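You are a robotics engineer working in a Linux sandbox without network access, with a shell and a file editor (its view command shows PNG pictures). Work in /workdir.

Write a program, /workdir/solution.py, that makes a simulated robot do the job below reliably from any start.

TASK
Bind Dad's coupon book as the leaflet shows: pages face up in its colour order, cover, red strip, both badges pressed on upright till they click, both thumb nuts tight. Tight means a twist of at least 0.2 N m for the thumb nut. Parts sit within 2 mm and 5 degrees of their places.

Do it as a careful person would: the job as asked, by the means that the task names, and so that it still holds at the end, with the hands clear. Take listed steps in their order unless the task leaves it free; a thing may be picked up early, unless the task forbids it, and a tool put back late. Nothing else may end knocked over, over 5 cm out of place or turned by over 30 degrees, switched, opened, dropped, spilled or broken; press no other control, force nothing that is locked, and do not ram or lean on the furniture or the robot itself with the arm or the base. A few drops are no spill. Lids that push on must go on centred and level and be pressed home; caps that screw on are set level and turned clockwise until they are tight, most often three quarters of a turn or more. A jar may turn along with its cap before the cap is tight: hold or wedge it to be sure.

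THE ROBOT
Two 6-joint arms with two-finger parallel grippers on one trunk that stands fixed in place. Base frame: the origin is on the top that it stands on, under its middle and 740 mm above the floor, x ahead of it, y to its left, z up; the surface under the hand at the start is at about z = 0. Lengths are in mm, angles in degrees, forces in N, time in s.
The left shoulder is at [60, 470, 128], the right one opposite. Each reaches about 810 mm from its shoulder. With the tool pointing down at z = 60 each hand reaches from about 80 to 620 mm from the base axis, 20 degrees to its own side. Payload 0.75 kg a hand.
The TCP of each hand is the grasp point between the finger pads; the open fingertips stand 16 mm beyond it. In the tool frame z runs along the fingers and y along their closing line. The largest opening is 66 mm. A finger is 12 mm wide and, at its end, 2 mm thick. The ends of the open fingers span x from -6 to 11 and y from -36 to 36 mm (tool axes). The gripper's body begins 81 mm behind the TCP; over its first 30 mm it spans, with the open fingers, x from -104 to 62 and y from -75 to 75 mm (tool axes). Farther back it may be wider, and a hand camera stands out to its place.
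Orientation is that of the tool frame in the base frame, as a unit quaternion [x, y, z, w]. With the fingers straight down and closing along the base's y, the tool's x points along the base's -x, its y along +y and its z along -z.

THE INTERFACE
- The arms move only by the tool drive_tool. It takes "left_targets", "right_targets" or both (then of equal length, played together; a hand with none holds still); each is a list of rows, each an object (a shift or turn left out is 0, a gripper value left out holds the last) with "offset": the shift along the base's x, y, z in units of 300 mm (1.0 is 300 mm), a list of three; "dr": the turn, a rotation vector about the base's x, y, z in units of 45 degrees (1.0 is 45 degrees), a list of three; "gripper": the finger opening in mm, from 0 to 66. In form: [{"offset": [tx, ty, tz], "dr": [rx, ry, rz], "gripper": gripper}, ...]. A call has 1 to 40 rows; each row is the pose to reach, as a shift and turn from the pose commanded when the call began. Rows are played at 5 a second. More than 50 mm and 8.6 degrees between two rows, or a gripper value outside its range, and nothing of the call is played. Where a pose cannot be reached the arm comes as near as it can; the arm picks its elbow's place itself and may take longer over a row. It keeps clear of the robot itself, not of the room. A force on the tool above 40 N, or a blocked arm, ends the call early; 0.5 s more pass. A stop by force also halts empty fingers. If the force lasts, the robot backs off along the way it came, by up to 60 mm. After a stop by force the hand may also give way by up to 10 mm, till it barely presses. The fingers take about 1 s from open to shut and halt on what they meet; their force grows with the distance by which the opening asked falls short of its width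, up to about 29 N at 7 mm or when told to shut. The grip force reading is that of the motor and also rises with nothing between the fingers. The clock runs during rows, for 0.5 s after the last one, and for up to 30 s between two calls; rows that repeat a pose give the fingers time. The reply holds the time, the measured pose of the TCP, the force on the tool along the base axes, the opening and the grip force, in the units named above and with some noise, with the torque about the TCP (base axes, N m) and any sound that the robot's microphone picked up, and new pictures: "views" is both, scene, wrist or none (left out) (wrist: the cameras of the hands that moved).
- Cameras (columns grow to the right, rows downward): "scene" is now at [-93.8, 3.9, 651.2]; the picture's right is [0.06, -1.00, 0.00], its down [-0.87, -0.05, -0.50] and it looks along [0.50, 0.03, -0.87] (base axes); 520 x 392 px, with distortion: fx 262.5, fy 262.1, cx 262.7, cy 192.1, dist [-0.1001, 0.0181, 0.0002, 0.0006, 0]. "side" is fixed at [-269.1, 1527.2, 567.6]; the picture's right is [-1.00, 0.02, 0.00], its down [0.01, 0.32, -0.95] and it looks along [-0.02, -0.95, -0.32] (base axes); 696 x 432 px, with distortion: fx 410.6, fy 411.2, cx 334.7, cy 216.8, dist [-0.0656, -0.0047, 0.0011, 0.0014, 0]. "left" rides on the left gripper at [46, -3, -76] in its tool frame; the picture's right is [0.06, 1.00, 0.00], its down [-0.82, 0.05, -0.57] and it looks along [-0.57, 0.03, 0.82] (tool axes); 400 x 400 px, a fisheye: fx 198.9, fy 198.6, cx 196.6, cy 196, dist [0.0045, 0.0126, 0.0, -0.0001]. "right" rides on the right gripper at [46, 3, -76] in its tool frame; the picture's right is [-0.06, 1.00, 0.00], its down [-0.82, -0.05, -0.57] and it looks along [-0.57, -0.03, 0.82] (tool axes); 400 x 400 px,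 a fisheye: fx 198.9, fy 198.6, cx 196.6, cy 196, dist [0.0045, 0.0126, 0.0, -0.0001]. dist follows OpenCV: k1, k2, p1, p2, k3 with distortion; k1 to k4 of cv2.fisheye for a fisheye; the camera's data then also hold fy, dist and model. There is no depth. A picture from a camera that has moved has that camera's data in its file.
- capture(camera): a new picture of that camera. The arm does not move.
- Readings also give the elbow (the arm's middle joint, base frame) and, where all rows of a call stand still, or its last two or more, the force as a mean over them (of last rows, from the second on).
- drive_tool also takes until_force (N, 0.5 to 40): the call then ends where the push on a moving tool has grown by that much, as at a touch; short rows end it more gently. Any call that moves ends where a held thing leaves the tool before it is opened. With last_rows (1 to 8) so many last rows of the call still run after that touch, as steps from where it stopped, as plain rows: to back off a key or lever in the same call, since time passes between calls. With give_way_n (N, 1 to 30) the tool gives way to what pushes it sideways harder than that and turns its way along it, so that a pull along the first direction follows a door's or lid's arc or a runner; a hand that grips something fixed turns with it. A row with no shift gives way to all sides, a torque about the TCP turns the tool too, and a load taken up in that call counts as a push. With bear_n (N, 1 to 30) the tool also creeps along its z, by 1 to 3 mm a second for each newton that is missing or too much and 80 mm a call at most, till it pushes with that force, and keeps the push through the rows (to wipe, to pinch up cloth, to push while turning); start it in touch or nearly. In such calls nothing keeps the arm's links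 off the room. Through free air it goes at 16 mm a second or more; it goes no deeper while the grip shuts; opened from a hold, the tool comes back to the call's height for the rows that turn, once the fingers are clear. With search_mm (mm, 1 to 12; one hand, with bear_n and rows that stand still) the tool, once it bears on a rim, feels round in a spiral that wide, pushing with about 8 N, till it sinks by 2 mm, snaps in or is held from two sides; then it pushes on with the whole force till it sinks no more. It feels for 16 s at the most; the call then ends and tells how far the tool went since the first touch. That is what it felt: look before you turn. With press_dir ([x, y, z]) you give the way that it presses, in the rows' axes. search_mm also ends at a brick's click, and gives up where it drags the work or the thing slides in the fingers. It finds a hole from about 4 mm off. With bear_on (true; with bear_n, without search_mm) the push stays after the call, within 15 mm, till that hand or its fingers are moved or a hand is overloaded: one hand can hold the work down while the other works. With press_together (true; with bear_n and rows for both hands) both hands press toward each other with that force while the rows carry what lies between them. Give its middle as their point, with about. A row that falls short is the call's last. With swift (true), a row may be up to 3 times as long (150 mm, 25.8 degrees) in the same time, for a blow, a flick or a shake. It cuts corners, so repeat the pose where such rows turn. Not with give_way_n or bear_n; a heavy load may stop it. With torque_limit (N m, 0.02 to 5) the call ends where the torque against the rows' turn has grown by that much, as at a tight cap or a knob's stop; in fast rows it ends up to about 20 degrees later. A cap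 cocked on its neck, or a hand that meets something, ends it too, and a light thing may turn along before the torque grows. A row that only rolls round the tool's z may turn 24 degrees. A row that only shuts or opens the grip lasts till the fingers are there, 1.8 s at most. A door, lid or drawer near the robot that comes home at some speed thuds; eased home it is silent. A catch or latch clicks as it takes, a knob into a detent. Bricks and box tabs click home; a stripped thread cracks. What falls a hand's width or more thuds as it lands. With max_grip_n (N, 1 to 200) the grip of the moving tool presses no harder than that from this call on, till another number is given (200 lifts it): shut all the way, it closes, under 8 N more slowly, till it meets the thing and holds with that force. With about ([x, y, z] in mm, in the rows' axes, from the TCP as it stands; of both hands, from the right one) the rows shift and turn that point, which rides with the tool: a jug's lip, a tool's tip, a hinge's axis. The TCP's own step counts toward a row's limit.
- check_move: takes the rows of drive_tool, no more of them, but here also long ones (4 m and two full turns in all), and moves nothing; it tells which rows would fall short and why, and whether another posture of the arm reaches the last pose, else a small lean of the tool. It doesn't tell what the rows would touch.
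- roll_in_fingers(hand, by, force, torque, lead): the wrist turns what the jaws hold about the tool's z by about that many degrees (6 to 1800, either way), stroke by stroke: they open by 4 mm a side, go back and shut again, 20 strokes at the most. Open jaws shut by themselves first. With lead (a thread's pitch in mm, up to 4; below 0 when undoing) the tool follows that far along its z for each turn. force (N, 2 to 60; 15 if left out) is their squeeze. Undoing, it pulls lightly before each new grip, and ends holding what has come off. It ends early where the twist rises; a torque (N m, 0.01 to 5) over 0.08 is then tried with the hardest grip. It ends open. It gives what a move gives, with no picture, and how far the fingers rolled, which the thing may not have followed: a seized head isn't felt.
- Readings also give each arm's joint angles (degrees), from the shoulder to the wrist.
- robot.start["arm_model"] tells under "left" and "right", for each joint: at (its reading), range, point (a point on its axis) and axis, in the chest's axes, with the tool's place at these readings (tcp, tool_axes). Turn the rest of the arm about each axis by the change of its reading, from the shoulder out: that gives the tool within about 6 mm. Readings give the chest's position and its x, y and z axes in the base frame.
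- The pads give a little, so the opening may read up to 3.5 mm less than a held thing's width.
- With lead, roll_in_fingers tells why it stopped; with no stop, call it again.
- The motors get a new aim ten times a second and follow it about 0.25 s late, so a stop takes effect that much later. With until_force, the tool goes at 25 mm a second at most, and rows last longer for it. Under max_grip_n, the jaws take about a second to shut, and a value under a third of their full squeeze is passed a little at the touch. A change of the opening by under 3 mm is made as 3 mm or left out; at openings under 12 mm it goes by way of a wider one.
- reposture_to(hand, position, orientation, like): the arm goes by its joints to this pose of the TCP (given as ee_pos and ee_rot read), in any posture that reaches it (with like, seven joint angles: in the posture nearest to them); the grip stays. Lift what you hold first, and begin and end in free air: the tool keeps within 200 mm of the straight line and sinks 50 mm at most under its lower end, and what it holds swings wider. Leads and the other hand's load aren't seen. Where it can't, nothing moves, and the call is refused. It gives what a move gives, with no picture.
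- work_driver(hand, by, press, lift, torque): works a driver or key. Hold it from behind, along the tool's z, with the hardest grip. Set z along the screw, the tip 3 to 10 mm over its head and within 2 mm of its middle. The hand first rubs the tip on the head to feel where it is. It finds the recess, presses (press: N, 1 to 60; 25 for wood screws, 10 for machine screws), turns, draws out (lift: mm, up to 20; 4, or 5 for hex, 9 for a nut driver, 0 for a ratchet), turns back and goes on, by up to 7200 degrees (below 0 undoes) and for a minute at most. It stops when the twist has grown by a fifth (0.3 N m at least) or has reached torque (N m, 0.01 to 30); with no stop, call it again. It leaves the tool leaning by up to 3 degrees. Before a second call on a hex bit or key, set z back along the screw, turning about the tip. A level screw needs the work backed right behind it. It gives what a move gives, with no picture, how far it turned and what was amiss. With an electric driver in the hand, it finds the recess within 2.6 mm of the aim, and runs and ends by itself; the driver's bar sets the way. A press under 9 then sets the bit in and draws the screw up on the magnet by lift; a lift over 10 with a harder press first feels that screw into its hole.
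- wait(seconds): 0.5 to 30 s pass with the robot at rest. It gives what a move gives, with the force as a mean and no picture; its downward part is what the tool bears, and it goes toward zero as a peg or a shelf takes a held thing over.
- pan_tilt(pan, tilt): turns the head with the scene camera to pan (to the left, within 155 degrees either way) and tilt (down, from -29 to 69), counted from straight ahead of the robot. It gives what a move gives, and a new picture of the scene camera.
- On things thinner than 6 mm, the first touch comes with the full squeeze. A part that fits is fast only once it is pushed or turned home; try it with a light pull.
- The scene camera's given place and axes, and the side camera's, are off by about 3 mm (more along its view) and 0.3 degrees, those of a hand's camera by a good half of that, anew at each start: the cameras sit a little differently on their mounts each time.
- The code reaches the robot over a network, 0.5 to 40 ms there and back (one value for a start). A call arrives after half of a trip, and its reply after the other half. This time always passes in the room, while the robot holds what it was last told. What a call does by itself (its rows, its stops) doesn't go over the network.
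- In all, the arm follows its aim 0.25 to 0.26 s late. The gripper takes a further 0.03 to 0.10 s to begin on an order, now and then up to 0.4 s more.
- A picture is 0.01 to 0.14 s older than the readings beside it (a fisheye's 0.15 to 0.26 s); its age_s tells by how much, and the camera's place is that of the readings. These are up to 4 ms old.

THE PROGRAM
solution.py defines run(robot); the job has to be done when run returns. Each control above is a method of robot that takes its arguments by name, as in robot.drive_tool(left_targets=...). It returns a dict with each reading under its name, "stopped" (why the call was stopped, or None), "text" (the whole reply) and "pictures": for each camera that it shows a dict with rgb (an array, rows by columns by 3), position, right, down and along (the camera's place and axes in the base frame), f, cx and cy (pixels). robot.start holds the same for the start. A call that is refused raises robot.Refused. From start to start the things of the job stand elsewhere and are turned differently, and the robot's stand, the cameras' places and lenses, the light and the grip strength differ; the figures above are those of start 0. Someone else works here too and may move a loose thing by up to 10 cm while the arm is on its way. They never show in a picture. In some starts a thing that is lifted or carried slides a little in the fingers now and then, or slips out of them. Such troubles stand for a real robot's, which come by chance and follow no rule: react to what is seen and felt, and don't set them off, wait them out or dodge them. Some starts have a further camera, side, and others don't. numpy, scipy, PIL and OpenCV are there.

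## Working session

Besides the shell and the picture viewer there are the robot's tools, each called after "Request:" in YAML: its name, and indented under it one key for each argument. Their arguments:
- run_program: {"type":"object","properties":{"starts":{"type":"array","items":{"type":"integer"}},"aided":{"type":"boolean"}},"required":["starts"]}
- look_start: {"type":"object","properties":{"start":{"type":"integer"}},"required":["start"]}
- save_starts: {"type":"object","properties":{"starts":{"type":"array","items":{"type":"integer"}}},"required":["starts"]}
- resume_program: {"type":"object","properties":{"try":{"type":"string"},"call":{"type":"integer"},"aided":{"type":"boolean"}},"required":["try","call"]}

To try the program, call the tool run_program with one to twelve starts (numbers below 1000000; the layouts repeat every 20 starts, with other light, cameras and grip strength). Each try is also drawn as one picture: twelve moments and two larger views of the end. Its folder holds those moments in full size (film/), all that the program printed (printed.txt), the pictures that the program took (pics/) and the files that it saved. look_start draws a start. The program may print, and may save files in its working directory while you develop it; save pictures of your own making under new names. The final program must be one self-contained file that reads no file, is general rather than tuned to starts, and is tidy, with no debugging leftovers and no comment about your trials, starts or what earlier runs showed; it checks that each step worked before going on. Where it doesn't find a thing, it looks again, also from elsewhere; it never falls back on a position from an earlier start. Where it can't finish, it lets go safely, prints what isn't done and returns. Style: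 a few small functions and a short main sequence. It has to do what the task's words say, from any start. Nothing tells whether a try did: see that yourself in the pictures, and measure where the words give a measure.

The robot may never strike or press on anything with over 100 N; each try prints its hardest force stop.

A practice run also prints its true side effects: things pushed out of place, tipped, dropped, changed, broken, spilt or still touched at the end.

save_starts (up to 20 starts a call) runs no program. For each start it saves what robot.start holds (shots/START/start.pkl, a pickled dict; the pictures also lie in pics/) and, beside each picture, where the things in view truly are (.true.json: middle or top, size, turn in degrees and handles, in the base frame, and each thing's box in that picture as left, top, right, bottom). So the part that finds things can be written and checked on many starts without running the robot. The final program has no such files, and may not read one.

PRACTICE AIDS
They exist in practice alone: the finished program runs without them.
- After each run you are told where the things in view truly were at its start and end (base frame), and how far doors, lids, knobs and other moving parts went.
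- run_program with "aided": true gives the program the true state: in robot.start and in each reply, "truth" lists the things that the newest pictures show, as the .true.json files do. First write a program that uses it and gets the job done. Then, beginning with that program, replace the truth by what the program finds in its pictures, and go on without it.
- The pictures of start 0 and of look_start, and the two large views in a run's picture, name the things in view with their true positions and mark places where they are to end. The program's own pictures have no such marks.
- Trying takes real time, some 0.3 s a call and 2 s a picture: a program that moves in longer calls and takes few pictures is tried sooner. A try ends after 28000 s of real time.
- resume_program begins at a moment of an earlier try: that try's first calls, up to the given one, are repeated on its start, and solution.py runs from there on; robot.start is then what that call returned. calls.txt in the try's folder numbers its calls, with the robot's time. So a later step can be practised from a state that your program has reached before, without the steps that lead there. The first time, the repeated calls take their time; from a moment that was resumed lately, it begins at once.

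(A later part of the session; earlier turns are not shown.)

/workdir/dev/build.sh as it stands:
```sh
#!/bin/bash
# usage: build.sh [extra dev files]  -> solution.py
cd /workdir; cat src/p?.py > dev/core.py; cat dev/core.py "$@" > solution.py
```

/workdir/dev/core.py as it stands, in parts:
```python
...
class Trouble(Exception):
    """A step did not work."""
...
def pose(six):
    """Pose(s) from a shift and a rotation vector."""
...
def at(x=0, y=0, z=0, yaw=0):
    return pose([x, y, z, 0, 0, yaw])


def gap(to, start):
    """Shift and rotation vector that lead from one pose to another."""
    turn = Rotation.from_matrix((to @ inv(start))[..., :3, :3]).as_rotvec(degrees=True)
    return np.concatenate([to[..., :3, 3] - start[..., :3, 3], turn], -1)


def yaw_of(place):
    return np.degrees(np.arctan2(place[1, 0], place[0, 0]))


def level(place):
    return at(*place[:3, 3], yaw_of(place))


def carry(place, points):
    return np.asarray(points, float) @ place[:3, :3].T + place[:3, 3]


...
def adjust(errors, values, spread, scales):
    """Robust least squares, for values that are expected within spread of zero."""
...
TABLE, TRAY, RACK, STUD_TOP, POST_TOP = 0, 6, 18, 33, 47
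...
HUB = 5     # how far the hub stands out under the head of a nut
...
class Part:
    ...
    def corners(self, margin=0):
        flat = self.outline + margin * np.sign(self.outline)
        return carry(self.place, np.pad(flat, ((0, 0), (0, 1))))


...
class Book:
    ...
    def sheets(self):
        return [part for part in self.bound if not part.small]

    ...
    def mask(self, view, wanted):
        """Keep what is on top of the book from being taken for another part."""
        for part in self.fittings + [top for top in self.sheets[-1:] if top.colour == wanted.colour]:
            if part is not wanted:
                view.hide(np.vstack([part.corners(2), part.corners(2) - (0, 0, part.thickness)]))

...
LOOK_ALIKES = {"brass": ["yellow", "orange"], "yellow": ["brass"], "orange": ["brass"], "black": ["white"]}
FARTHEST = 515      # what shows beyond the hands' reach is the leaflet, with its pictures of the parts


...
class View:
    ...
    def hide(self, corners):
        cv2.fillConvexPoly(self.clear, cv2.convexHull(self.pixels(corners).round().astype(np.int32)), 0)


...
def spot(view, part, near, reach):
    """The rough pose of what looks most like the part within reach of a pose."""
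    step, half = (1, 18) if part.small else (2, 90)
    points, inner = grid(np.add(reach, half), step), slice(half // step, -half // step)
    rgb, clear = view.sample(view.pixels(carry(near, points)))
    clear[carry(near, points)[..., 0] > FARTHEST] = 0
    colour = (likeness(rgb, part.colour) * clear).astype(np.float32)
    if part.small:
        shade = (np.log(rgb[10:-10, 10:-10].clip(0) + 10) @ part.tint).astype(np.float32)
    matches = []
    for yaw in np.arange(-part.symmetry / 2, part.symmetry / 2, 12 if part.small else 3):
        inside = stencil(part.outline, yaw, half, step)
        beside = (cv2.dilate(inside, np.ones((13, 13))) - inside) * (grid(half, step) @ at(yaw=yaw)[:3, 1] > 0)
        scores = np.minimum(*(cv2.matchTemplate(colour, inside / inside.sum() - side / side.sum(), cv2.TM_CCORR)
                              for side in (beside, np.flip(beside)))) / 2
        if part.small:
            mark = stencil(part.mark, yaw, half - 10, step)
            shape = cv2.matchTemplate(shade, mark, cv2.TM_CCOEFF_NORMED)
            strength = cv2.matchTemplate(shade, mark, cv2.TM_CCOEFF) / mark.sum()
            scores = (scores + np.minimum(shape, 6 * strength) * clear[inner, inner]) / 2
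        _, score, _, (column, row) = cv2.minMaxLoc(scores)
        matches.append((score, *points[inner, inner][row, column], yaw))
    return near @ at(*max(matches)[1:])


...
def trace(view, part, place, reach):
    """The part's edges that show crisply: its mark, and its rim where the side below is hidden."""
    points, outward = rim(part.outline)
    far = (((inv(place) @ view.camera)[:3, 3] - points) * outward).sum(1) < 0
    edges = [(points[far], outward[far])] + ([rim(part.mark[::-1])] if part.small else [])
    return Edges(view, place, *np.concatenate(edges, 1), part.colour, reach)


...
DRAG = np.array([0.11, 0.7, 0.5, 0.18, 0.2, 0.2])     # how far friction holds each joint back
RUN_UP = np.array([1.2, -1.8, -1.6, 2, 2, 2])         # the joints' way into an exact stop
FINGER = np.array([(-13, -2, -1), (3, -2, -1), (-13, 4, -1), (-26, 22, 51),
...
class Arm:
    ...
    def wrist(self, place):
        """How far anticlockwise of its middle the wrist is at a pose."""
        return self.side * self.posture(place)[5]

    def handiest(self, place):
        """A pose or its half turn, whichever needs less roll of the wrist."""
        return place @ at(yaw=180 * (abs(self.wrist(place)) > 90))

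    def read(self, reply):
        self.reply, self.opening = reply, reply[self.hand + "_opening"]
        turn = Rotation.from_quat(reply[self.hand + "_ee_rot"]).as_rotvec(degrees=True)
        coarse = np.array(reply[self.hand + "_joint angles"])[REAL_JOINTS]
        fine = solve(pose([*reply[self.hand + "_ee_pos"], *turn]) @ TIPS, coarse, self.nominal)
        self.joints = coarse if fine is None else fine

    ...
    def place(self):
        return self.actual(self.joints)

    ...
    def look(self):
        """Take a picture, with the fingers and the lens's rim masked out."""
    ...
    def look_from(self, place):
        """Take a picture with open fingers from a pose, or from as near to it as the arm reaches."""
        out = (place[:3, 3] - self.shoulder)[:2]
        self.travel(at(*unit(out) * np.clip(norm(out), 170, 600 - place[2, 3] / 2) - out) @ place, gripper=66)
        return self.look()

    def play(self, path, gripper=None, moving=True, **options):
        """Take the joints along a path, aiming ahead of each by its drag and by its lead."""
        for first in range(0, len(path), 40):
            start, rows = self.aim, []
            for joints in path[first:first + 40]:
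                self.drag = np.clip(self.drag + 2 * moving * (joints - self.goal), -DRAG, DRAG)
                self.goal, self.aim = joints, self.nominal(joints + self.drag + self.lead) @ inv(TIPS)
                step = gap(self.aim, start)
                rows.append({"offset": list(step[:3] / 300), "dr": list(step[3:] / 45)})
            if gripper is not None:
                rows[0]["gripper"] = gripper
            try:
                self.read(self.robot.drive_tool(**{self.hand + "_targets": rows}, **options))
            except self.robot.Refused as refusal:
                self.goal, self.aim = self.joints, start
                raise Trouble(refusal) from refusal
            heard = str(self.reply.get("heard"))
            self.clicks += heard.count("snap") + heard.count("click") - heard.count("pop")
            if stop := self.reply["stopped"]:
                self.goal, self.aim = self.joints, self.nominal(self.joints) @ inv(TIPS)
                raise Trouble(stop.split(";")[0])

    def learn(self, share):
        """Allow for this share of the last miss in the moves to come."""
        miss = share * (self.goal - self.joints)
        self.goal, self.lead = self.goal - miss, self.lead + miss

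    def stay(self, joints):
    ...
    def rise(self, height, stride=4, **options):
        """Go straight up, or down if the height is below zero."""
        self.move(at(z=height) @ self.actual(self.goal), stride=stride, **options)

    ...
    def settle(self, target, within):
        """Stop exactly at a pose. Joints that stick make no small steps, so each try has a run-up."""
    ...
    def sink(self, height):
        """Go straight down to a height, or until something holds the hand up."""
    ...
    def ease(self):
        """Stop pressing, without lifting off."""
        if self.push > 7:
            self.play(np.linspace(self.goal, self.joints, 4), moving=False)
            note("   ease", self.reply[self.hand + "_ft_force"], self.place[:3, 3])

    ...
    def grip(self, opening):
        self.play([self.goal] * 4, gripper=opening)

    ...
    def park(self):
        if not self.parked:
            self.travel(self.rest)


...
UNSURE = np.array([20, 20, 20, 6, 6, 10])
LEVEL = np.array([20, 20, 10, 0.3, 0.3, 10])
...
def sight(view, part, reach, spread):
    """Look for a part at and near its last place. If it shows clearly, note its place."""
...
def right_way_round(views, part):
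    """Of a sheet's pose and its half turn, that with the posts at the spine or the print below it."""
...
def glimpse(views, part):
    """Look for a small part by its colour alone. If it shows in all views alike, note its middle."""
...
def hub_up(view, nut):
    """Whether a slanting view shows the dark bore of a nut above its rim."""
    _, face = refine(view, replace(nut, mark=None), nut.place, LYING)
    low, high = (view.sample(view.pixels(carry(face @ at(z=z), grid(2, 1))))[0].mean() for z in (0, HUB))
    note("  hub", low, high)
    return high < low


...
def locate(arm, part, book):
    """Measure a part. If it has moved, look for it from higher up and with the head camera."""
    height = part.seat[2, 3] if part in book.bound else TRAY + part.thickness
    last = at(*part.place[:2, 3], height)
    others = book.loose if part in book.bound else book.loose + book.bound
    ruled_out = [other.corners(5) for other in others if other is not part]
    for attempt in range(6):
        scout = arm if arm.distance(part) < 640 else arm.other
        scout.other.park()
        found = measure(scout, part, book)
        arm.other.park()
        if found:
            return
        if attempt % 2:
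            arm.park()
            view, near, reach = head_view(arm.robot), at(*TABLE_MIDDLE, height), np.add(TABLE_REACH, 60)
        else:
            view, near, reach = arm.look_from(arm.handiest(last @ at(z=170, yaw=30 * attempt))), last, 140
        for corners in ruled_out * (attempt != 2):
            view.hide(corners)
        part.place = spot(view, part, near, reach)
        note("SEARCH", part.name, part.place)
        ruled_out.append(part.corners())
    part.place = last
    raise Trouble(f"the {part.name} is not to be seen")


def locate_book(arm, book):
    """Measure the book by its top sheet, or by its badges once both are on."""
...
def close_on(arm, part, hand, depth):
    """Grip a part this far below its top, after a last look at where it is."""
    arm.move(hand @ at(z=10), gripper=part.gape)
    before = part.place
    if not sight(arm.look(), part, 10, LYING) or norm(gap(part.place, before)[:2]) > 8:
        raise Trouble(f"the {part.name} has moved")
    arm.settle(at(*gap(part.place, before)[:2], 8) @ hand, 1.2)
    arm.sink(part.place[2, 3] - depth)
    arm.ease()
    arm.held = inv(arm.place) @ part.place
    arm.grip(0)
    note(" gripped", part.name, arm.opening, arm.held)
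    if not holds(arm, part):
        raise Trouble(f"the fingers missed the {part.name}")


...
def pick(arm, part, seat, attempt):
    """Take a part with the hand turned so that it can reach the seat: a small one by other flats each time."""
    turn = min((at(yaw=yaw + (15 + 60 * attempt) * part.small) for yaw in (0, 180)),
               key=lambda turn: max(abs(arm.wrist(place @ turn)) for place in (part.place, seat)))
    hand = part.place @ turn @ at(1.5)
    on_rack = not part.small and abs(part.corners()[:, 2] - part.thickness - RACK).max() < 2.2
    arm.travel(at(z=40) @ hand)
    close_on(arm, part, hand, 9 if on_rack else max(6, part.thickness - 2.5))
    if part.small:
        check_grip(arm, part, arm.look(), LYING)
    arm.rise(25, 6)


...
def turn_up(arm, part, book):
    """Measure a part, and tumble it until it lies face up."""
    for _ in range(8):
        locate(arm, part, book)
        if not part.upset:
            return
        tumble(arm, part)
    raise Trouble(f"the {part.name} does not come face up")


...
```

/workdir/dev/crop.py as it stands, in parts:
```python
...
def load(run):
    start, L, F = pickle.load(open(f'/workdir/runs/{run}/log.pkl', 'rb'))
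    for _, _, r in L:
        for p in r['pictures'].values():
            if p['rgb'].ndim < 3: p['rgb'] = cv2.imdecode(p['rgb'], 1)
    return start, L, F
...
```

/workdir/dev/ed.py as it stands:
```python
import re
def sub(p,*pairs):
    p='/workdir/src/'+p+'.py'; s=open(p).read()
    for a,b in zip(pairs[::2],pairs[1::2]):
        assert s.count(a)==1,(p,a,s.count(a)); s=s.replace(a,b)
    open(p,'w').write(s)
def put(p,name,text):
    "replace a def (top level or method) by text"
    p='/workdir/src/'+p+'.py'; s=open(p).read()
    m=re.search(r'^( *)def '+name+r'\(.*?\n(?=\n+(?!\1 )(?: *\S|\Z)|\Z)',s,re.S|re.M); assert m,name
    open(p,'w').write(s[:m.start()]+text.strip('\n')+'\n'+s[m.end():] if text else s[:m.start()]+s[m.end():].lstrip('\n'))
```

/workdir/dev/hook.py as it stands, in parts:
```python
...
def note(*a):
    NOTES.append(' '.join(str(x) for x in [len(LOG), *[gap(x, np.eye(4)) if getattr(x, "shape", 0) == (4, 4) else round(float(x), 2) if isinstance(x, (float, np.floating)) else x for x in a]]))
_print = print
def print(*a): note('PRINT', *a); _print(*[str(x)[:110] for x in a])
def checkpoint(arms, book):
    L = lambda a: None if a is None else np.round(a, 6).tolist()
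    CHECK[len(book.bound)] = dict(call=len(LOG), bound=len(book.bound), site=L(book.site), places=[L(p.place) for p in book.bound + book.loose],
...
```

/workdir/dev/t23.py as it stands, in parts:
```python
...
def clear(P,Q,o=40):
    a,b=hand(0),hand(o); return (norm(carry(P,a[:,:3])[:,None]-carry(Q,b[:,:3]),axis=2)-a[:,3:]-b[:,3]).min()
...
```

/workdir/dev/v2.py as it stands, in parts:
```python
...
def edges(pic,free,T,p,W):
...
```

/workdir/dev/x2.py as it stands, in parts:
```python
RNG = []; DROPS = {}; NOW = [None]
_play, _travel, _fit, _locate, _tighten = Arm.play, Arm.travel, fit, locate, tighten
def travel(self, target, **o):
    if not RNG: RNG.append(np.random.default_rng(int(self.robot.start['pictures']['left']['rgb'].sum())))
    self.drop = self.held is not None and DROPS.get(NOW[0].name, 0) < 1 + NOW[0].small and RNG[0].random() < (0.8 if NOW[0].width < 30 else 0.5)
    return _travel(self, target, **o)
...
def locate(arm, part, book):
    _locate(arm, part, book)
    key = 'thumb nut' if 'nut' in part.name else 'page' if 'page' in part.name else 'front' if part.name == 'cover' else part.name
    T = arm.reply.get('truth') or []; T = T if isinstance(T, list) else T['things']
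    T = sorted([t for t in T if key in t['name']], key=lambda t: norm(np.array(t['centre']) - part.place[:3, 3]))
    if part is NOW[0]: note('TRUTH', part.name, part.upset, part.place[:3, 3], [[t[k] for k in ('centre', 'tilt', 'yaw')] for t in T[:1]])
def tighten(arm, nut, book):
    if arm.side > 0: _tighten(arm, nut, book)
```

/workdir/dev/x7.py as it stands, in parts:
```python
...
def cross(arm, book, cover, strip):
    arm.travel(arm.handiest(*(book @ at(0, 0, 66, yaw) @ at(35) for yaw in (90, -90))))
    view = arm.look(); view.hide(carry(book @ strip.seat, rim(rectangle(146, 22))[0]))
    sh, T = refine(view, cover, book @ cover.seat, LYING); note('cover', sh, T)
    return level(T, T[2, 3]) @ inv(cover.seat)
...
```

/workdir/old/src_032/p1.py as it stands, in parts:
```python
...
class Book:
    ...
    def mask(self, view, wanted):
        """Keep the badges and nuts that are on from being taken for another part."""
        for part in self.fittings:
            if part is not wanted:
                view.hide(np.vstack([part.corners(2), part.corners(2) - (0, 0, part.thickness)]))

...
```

```bash
cd /workdir && for s in 80 92; do grep -v " see \|scene" runs/034_start$s/notes.txt | grep -B7 "STOPPED.*force" | cut -c1-170; done; python3 - <<'EOF'
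import pickle, glob, numpy as np
np.set_printoptions(precision=2, suppress=True, linewidth=200)
L = np.array([a['lead'] for f in glob.glob('runs/03[14]*/check.pkl') for c in pickle.load(open(f, 'rb')).values() for a in c['arms']])
print(np.percentile(abs(L), [50, 95, 99, 100], axis=0))
EOF
```

```text
109 DROP [234.06 -18.25  64.97]
110 PRINT orange page: let fall
112 ===== orange page right 94.6
117  measured orange page 0.96 [236.89   2.27  16.29] -83.35 [2.08 0.26]
117   facing [[65.55, 57.83], [6.71, 27.89]]
117 TRUTH orange page False [236.89   2.27  16.29] [[[238.0, -11.0, 14.0], 2, -84.0]]
117  SEATED? orange page [  0.73 -17.89   0.8   -1.96   1.33  96.29]
119 STOPPED stopped in row 3 (right hand): the force on the tool passed its limit at 40 N (the readings are from after the stop); the commanded pose is now the measured o
--
1132 ===== second thumb nut right 2432.0
1133 TEXT right hand out of reach, approached as far as the arm can: row 22 (row 22: the arm would meet the robot's body; short by 12.0 mm and 2.0 degrees)
1135 TEXT right hand out of reach, approached as far as the arm can: row 1 (row 1: the arm would meet the robot's body; short by 13.0 mm and 7.0 degrees)
1140   glimpse second thumb nut [  53.61 -164.72   43.52] [ 0.64  1.06  0.64  1.06 35.79  4.76  2.68 -8.01] [-1. -1. -1. -1.]
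1142 SEARCH second thumb nut [-124.  -193.    20.     0.     0.    -0.5]
1150   glimpse second thumb nut [-111.07 -203.89   -2.99] [-10.33  39.28  14.78  12.81 -89.49   8.03   5.43   7.02] [-1. -1. -1.  0.]
1152 SEARCH second thumb nut [ 481.  -400.    20.     0.     0.    -0.5]
1155 STOPPED stopped in row 6 (right hand): the force on the tool passed its limit at 48 N (the readings are from after the stop); the commanded pose is now the measured 
846    settle [ 3.12 -4.94 -5.91 -0.95  0.15 -0.52]
847    settle [ 1.71 -3.19 -5.83 -0.83  0.15 -0.52]
848    settle [ 1.66 -3.28 -5.85 -0.72  0.26 -0.63]
849    settle [ 0.94 -2.78 -5.82 -0.83  0.03 -0.17]
850    settle [ 1.48 -2.23 -5.64 -0.61  0.15 -0.17]
851    settle [ 1.77 -2.2  -5.75 -0.5   0.16 -0.17]
852    settle [ 1.91 -3.12 -5.82 -0.6   0.04 -0.51]
853 STOPPED stopped in row 10 (right hand): the force on the tool passed its limit at 43 N (the readings are from after the stop); the commanded pose is now the measured 
[[0.08 0.53 0.59 0.11 1.14 0.14]
 [0.43 1.2  1.21 0.84 1.89 0.76]
 [0.89 1.82 2.97 1.2  2.97 1.19]
 [1.1  2.77 4.   2.93 3.94 2.98]]
```

View /workdir/runs/034_start87/film.png

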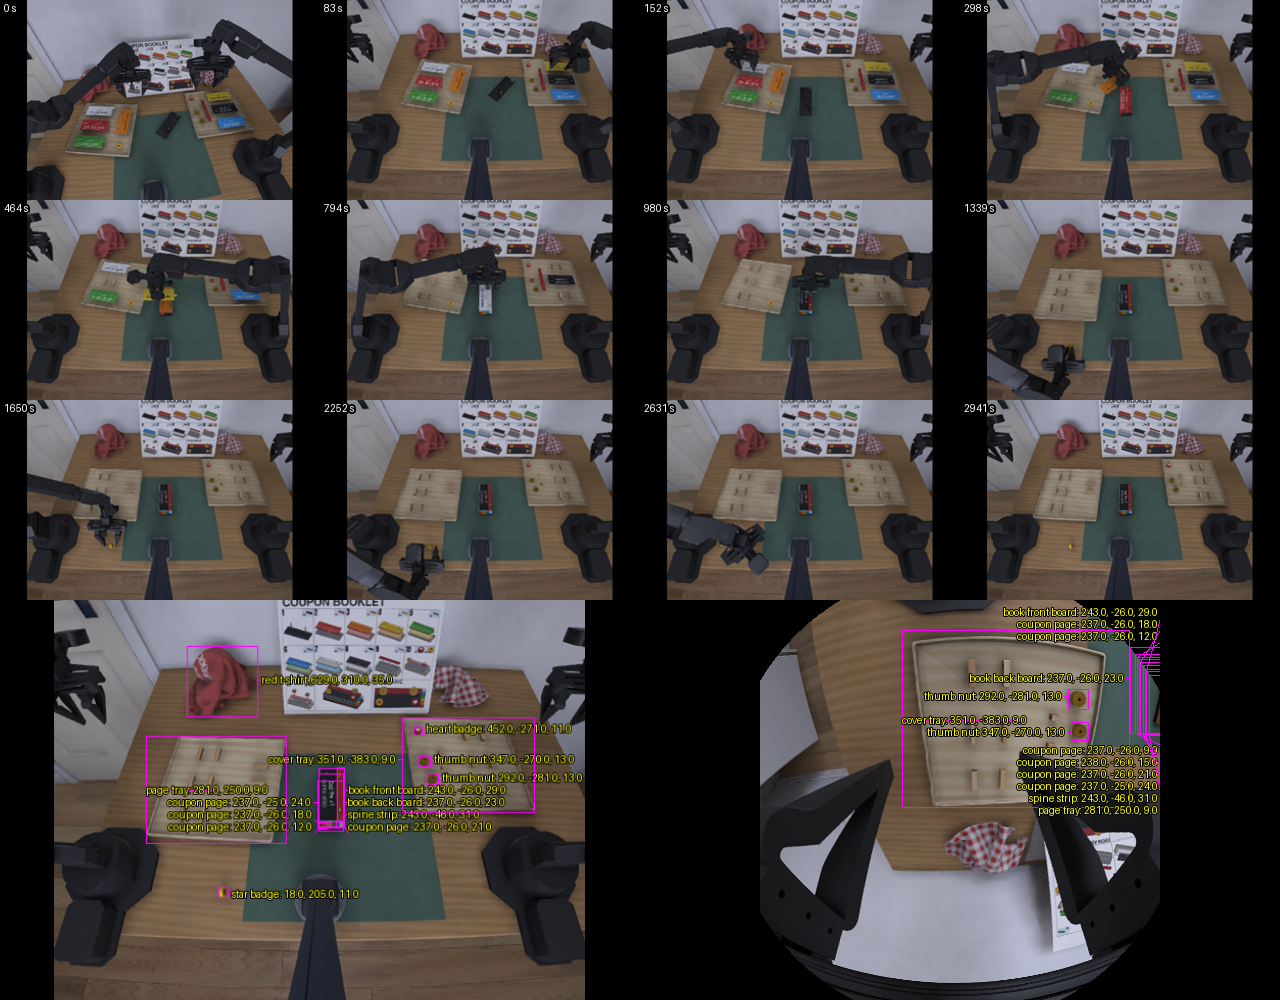

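```bash
cd /workdir && PYTHONPATH=$PYTHONPATH:dev python3 - <<'EOF'
from ed import *
sub('p3', "self.goal, self.aim = self.joints, start\n", "self.goal, self.aim, self.lead = self.joints, start, np.zeros(6)\n",
'''        miss = share * (self.goal - self.joints)
        self.goal, self.lead = self.goal - miss, self.lead + miss
''', '''        lead = np.clip(self.lead + share * (self.goal - self.joints), -MOST_LEAD, MOST_LEAD)
        self.goal, self.lead = self.goal + self.lead - lead, lead
''',
'''RUN_UP = np.array''', '''MOST_LEAD = np.array([1.5, 2.2, 2.2, 2, 3.2, 2])      # a greater miss comes from a touch, not from sag
RUN_UP = np.array''')
sub('p2', '''    clear[carry(near, points)[..., 0] > FARTHEST] = 0
''', '''    ahead = carry(near, points)[..., 0]
    clear[(ahead < TABLE_EDGE) | (ahead > LEAFLET)] = 0
''',
'''FARTHEST = 515      # what shows beyond the hands' reach is the leaflet, with its pictures of the parts
''', '''TABLE_EDGE, LEAFLET = -70, 515      # parts are looked for between these, not among the printed ones
''')
sub('p1', '''        """Keep what is on top of the book from being taken for another part."""
        for part in self.fittings + [top for top in self.sheets[-1:] if top.colour == wanted.colour]:
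''', '''        """Keep the badges and nuts that are on from being taken for another part."""
        for part in self.fittings:
''')
put('p4', 'measure', '''
def orient(arm, part, views, book):
    """Settle what a part's outline leaves open: which way round a sheet lies, which way up a nut."""
    if np.ptp(part.corners()[:, 2]) < 4:
        part.place = level(part.place)
    if not part.small and (part.name != "strip" or part in book.bound):
        part.place = right_way_round(views, part)
    part.upset = (part.colour == "brass" and part.place[2, 3] < POST_TOP - 3
                  and hub_up(arm.look_from(arm.handiest(part.place) @ at(-30, 0, 40)), part))
    if part.upset:
        part.place = at(*part.place[:3, 3]) @ at(z=-HUB)


def measure(arm, part, book):
    """Measure a part's pose in two views that cross. Tells whether it was near its last place."""
    spread, views, sightings = LEVEL if part.small else UNSURE, [], []
    for yaw, shift in (90, 35), (0, 10), (45, 25), (135, 0):
        part.place = level(part.place)
        views.append(view := arm.look_from(arm.handiest(part.place @ at(yaw=yaw)) @ at(shift, 0, 55)))
        book.mask(view, part)
        if sight(view, part, 60, spread):
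            sightings = sightings[-1:] + [trace(view, part, part.place, 2)]
        if len(sightings) == 2:
            def misses(six):
                return np.concatenate([edges.misses(part.place @ pose(six)) for edges in sightings])
            change = adjust(misses, np.zeros(6), spread, (10, 5, 2, 1, 0.5))
            note(" measured", part.name, np.mean(abs(misses(change)) < 1), (part.place @ pose(change))[:3, 3], yaw_of(part.place @ pose(change)), (part.place @ pose(change))[2, :2] * 57.3)
            if np.mean(abs(misses(change)) < 1) > (0.7 if part.small else 0.6):
                part.place = part.place @ pose(change)
                orient(arm, part, [edges.view for edges in sightings], book)
                return True
    if book.bound and book.sheets[-1].colour == part.colour:
        for view in views:
            view.hide(book.sheets[-1].corners(3))
    return part.small and part in book.loose and glimpse(views, part)
''')
put('p5', 'tumble', '''
def tumble(arm, part, yaw):
    """Take an upset part, tip it over, and set it down on the free table beside the trunk.

    Only there can the hand lean both ways, for a quarter turn. A part that the fingers
    get by its faces would turn like a wheel, so it is swung round for the next grip.
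    """
    site = at(10, 200 * arm.side, part.width / 2)
    if norm(gap(part.place, site)[:2]) < 30:
        take = pose([0, 0, 0, 0, 38, 0]) @ at(z=-3)
    else:
        take = inv(part.place) @ arm.handiest(part.place @ at(yaw=yaw) @ at(3)) @ at(1.5, 0, -3)
    arm.travel(part.place @ take @ at(z=40), gripper=part.gape + 8)
    glimpse([arm.look()], part)
    arm.settle(at(z=25) @ part.place @ take, 1.5)
    arm.sink(part.place[2, 3] - 2)
    arm.ease()
    arm.grip(0)
    note(" took", part.name, arm.opening, gap(arm.place, part.place), arm.push)
    arm.rise(30, 6)
    if arm.opening > 5:
        leave = pose([0, 0, 0, 0, -52, 0]) if arm.opening > part.thickness + 2 else at(yaw=-90 * arm.side)
        arm.travel(at(z=15) @ site @ leave @ at(z=-3))
        arm.sink(site[2, 3] - 2)
        arm.ease()
        arm.grip(part.gape + 8)
        arm.rise(30, 6)
        part.place = site
''')
sub('p5', '''    for _ in range(8):
        locate(arm, part, book)
        if not part.upset:
            return
        tumble(arm, part)
''', '''    for yaw in (90, -90, 0, 180) * 2:
        locate(arm, part, book)
        if not part.upset:
            return
        tumble(arm, part, yaw)
''',
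'''    arm.held = inv(arm.place) @ part.place
    arm.grip(0)
''', '''    if gap(arm.place, part.place)[2] > 2:
        raise Trouble(f"something beside the {part.name} is in the way")
    arm.held = inv(arm.place) @ part.place
    arm.grip(0)
''',
'''    arm.sink(part.place[2, 3] - depth)
''', '''    top = hand[2, 3] + gap(part.place, before)[2]
    arm.sink(top - depth)
''',
'gap(arm.place, part.place)[2] > 2:', 'arm.place[2, 3] > top + 2:',
'''    """Take a part with the hand turned so that it can reach the seat: a small one by other flats each time."""
    turn = min((at(yaw=yaw + (15 + 60 * attempt) * part.small) for yaw in (0, 180)),
               key=lambda turn: max(abs(arm.wrist(place @ turn)) for place in (part.place, seat)))
    hand = part.place @ turn @ at(1.5)
''', '''    """Take a part with the hand turned so that it can reach the seat, and by another hold at each attempt."""
    if part.small:
        hold = at(yaw=135 - 45 * attempt - yaw_of(part.place) if attempt else 15)
    else:
        hold = at((0, 0, 16, -16)[attempt % 4])
    hold = min(hold, hold @ at(yaw=180),
               key=lambda hold: max(abs(arm.wrist(place @ hold)) for place in (part.place, seat)))
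    hand = part.place @ hold @ at(1.5)
''',
'''    for attempt in range(6):
        arm = min''', '''    for attempt in range(9):
        arm = min''')
EOF
dev/build.sh dev/x2.py dev/hook.py; python3 -c "import solution"; grep -h "TRUTH" runs/034*/notes.txt | grep -v "\], [0-3], " | grep -v "badge\|nut" | cut -c1-120; grep -c SEARCH runs/034*/notes.txt;  grep -h "SEARCH" runs/034*/notes.txt | grep -v "badge\|nut"
```

```text
251 TRUTH blue page False [ 251.56 -170.84   15.16] [[[252.0, -181.0, 13.0], 4, -89.0]]
443 TRUTH strip False [ 318.18 -146.26   17.97] [[[318.0, -151.0, 15.0], 8, 38.0]]
378 TRUTH white page False [241.4    3.81  33.56] [[[227.0, -2.0, 31.0], 12, 174.0]]
457 TRUTH strip False [257.12  46.91  29.74] [[[249.0, 39.0, 26.0], 20, 66.0]]
95 TRUTH red page False [238.39 -22.76  26.75] [[[235.0, -28.0, 25.0], 24, 179.0]]
424 TRUTH strip False [268.53 -78.59  26.23] [[[272.0, -84.0, 23.0], 17, 111.0]]
165 TRUTH orange page False [266.51  15.93  41.07] [[[263.0, 19.0, 33.0], 25, -72.0]]
170 TRUTH orange page False [264.09  24.47  32.93] [[[263.0, 19.0, 33.0], 25, -72.0]]
327 TRUTH blue page False [ 257.72 -215.24   15.07] [[[256.0, -222.0, 14.0], 5, -91.0]]
391 TRUTH white page False [321.56 136.77  12.29] [[[314.0, 138.0, 10.0], 11, 166.0]]
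461 TRUTH cover False [231.95   4.5   32.53] [[[231.0, 4.0, 34.0], 9, 180.0]]
113 TRUTH red page False [235.54  -3.65  26.01] [[[225.0, -2.0, 23.0], 22, 176.0]]
192 TRUTH yellow page False [ 327.04 -114.73   15.97] [[[321.0, -121.0, 16.0], 11, -92.0]]
112 TRUTH red page False [237.28   2.07  28.26] [[[226.0, -4.0, 26.0], 24, 179.0]]
154 TRUTH orange page False [309.03  96.97  11.49] [[[308.0, 87.0, 9.0], 7, -42.0]]
332 TRUTH blue page False [ 240.08 -140.94   22.17] [[[240.0, -153.0, 21.0], 6, -92.0]]
runs/034_start69/notes.txt:2
runs/034_start80/notes.txt:23
runs/034_start87/notes.txt:3
runs/034_start89/notes.txt:0
runs/034_start92/notes.txt:2
runs/034_start93/notes.txt:1
```

```bash
cd /workdir && python3 - <<'EOF'
s = open('dev/x2.py').read()
s = s.replace("(0.8 if NOW[0].width < 30 else 0.5)", "(0.8 if NOW[0].width < 30 else 0.3)")
s = s.replace("""    if arm.side > 0: _tighten(arm, nut, book)
""", """    if arm.side < 0 and RNG[0].random() < 0.25:
        arm.park(); arm = arm.other; locate_book(arm, book); locate(arm, nut, book)
    if arm.side > 0: note('LEFT TIGHTEN'); _tighten(arm, nut, book)
""")
open('dev/x2.py', 'w').write(s)
s = open('dev/hook.py').read()
s = s.replace("def print(*a): note('PRINT', *a); _print(*[str(x)[:110] for x in a])", "def print(*a):\n    note('PRINT', *a)\n    if 'let fall' not in a[0]: _print(*[str(x)[:100] for x in a])")
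open('dev/hook.py', 'w').write(s)
EOF
dev/build.sh dev/x2.py dev/hook.py; python3 -c "import solution"
```

```text
(no output)
```

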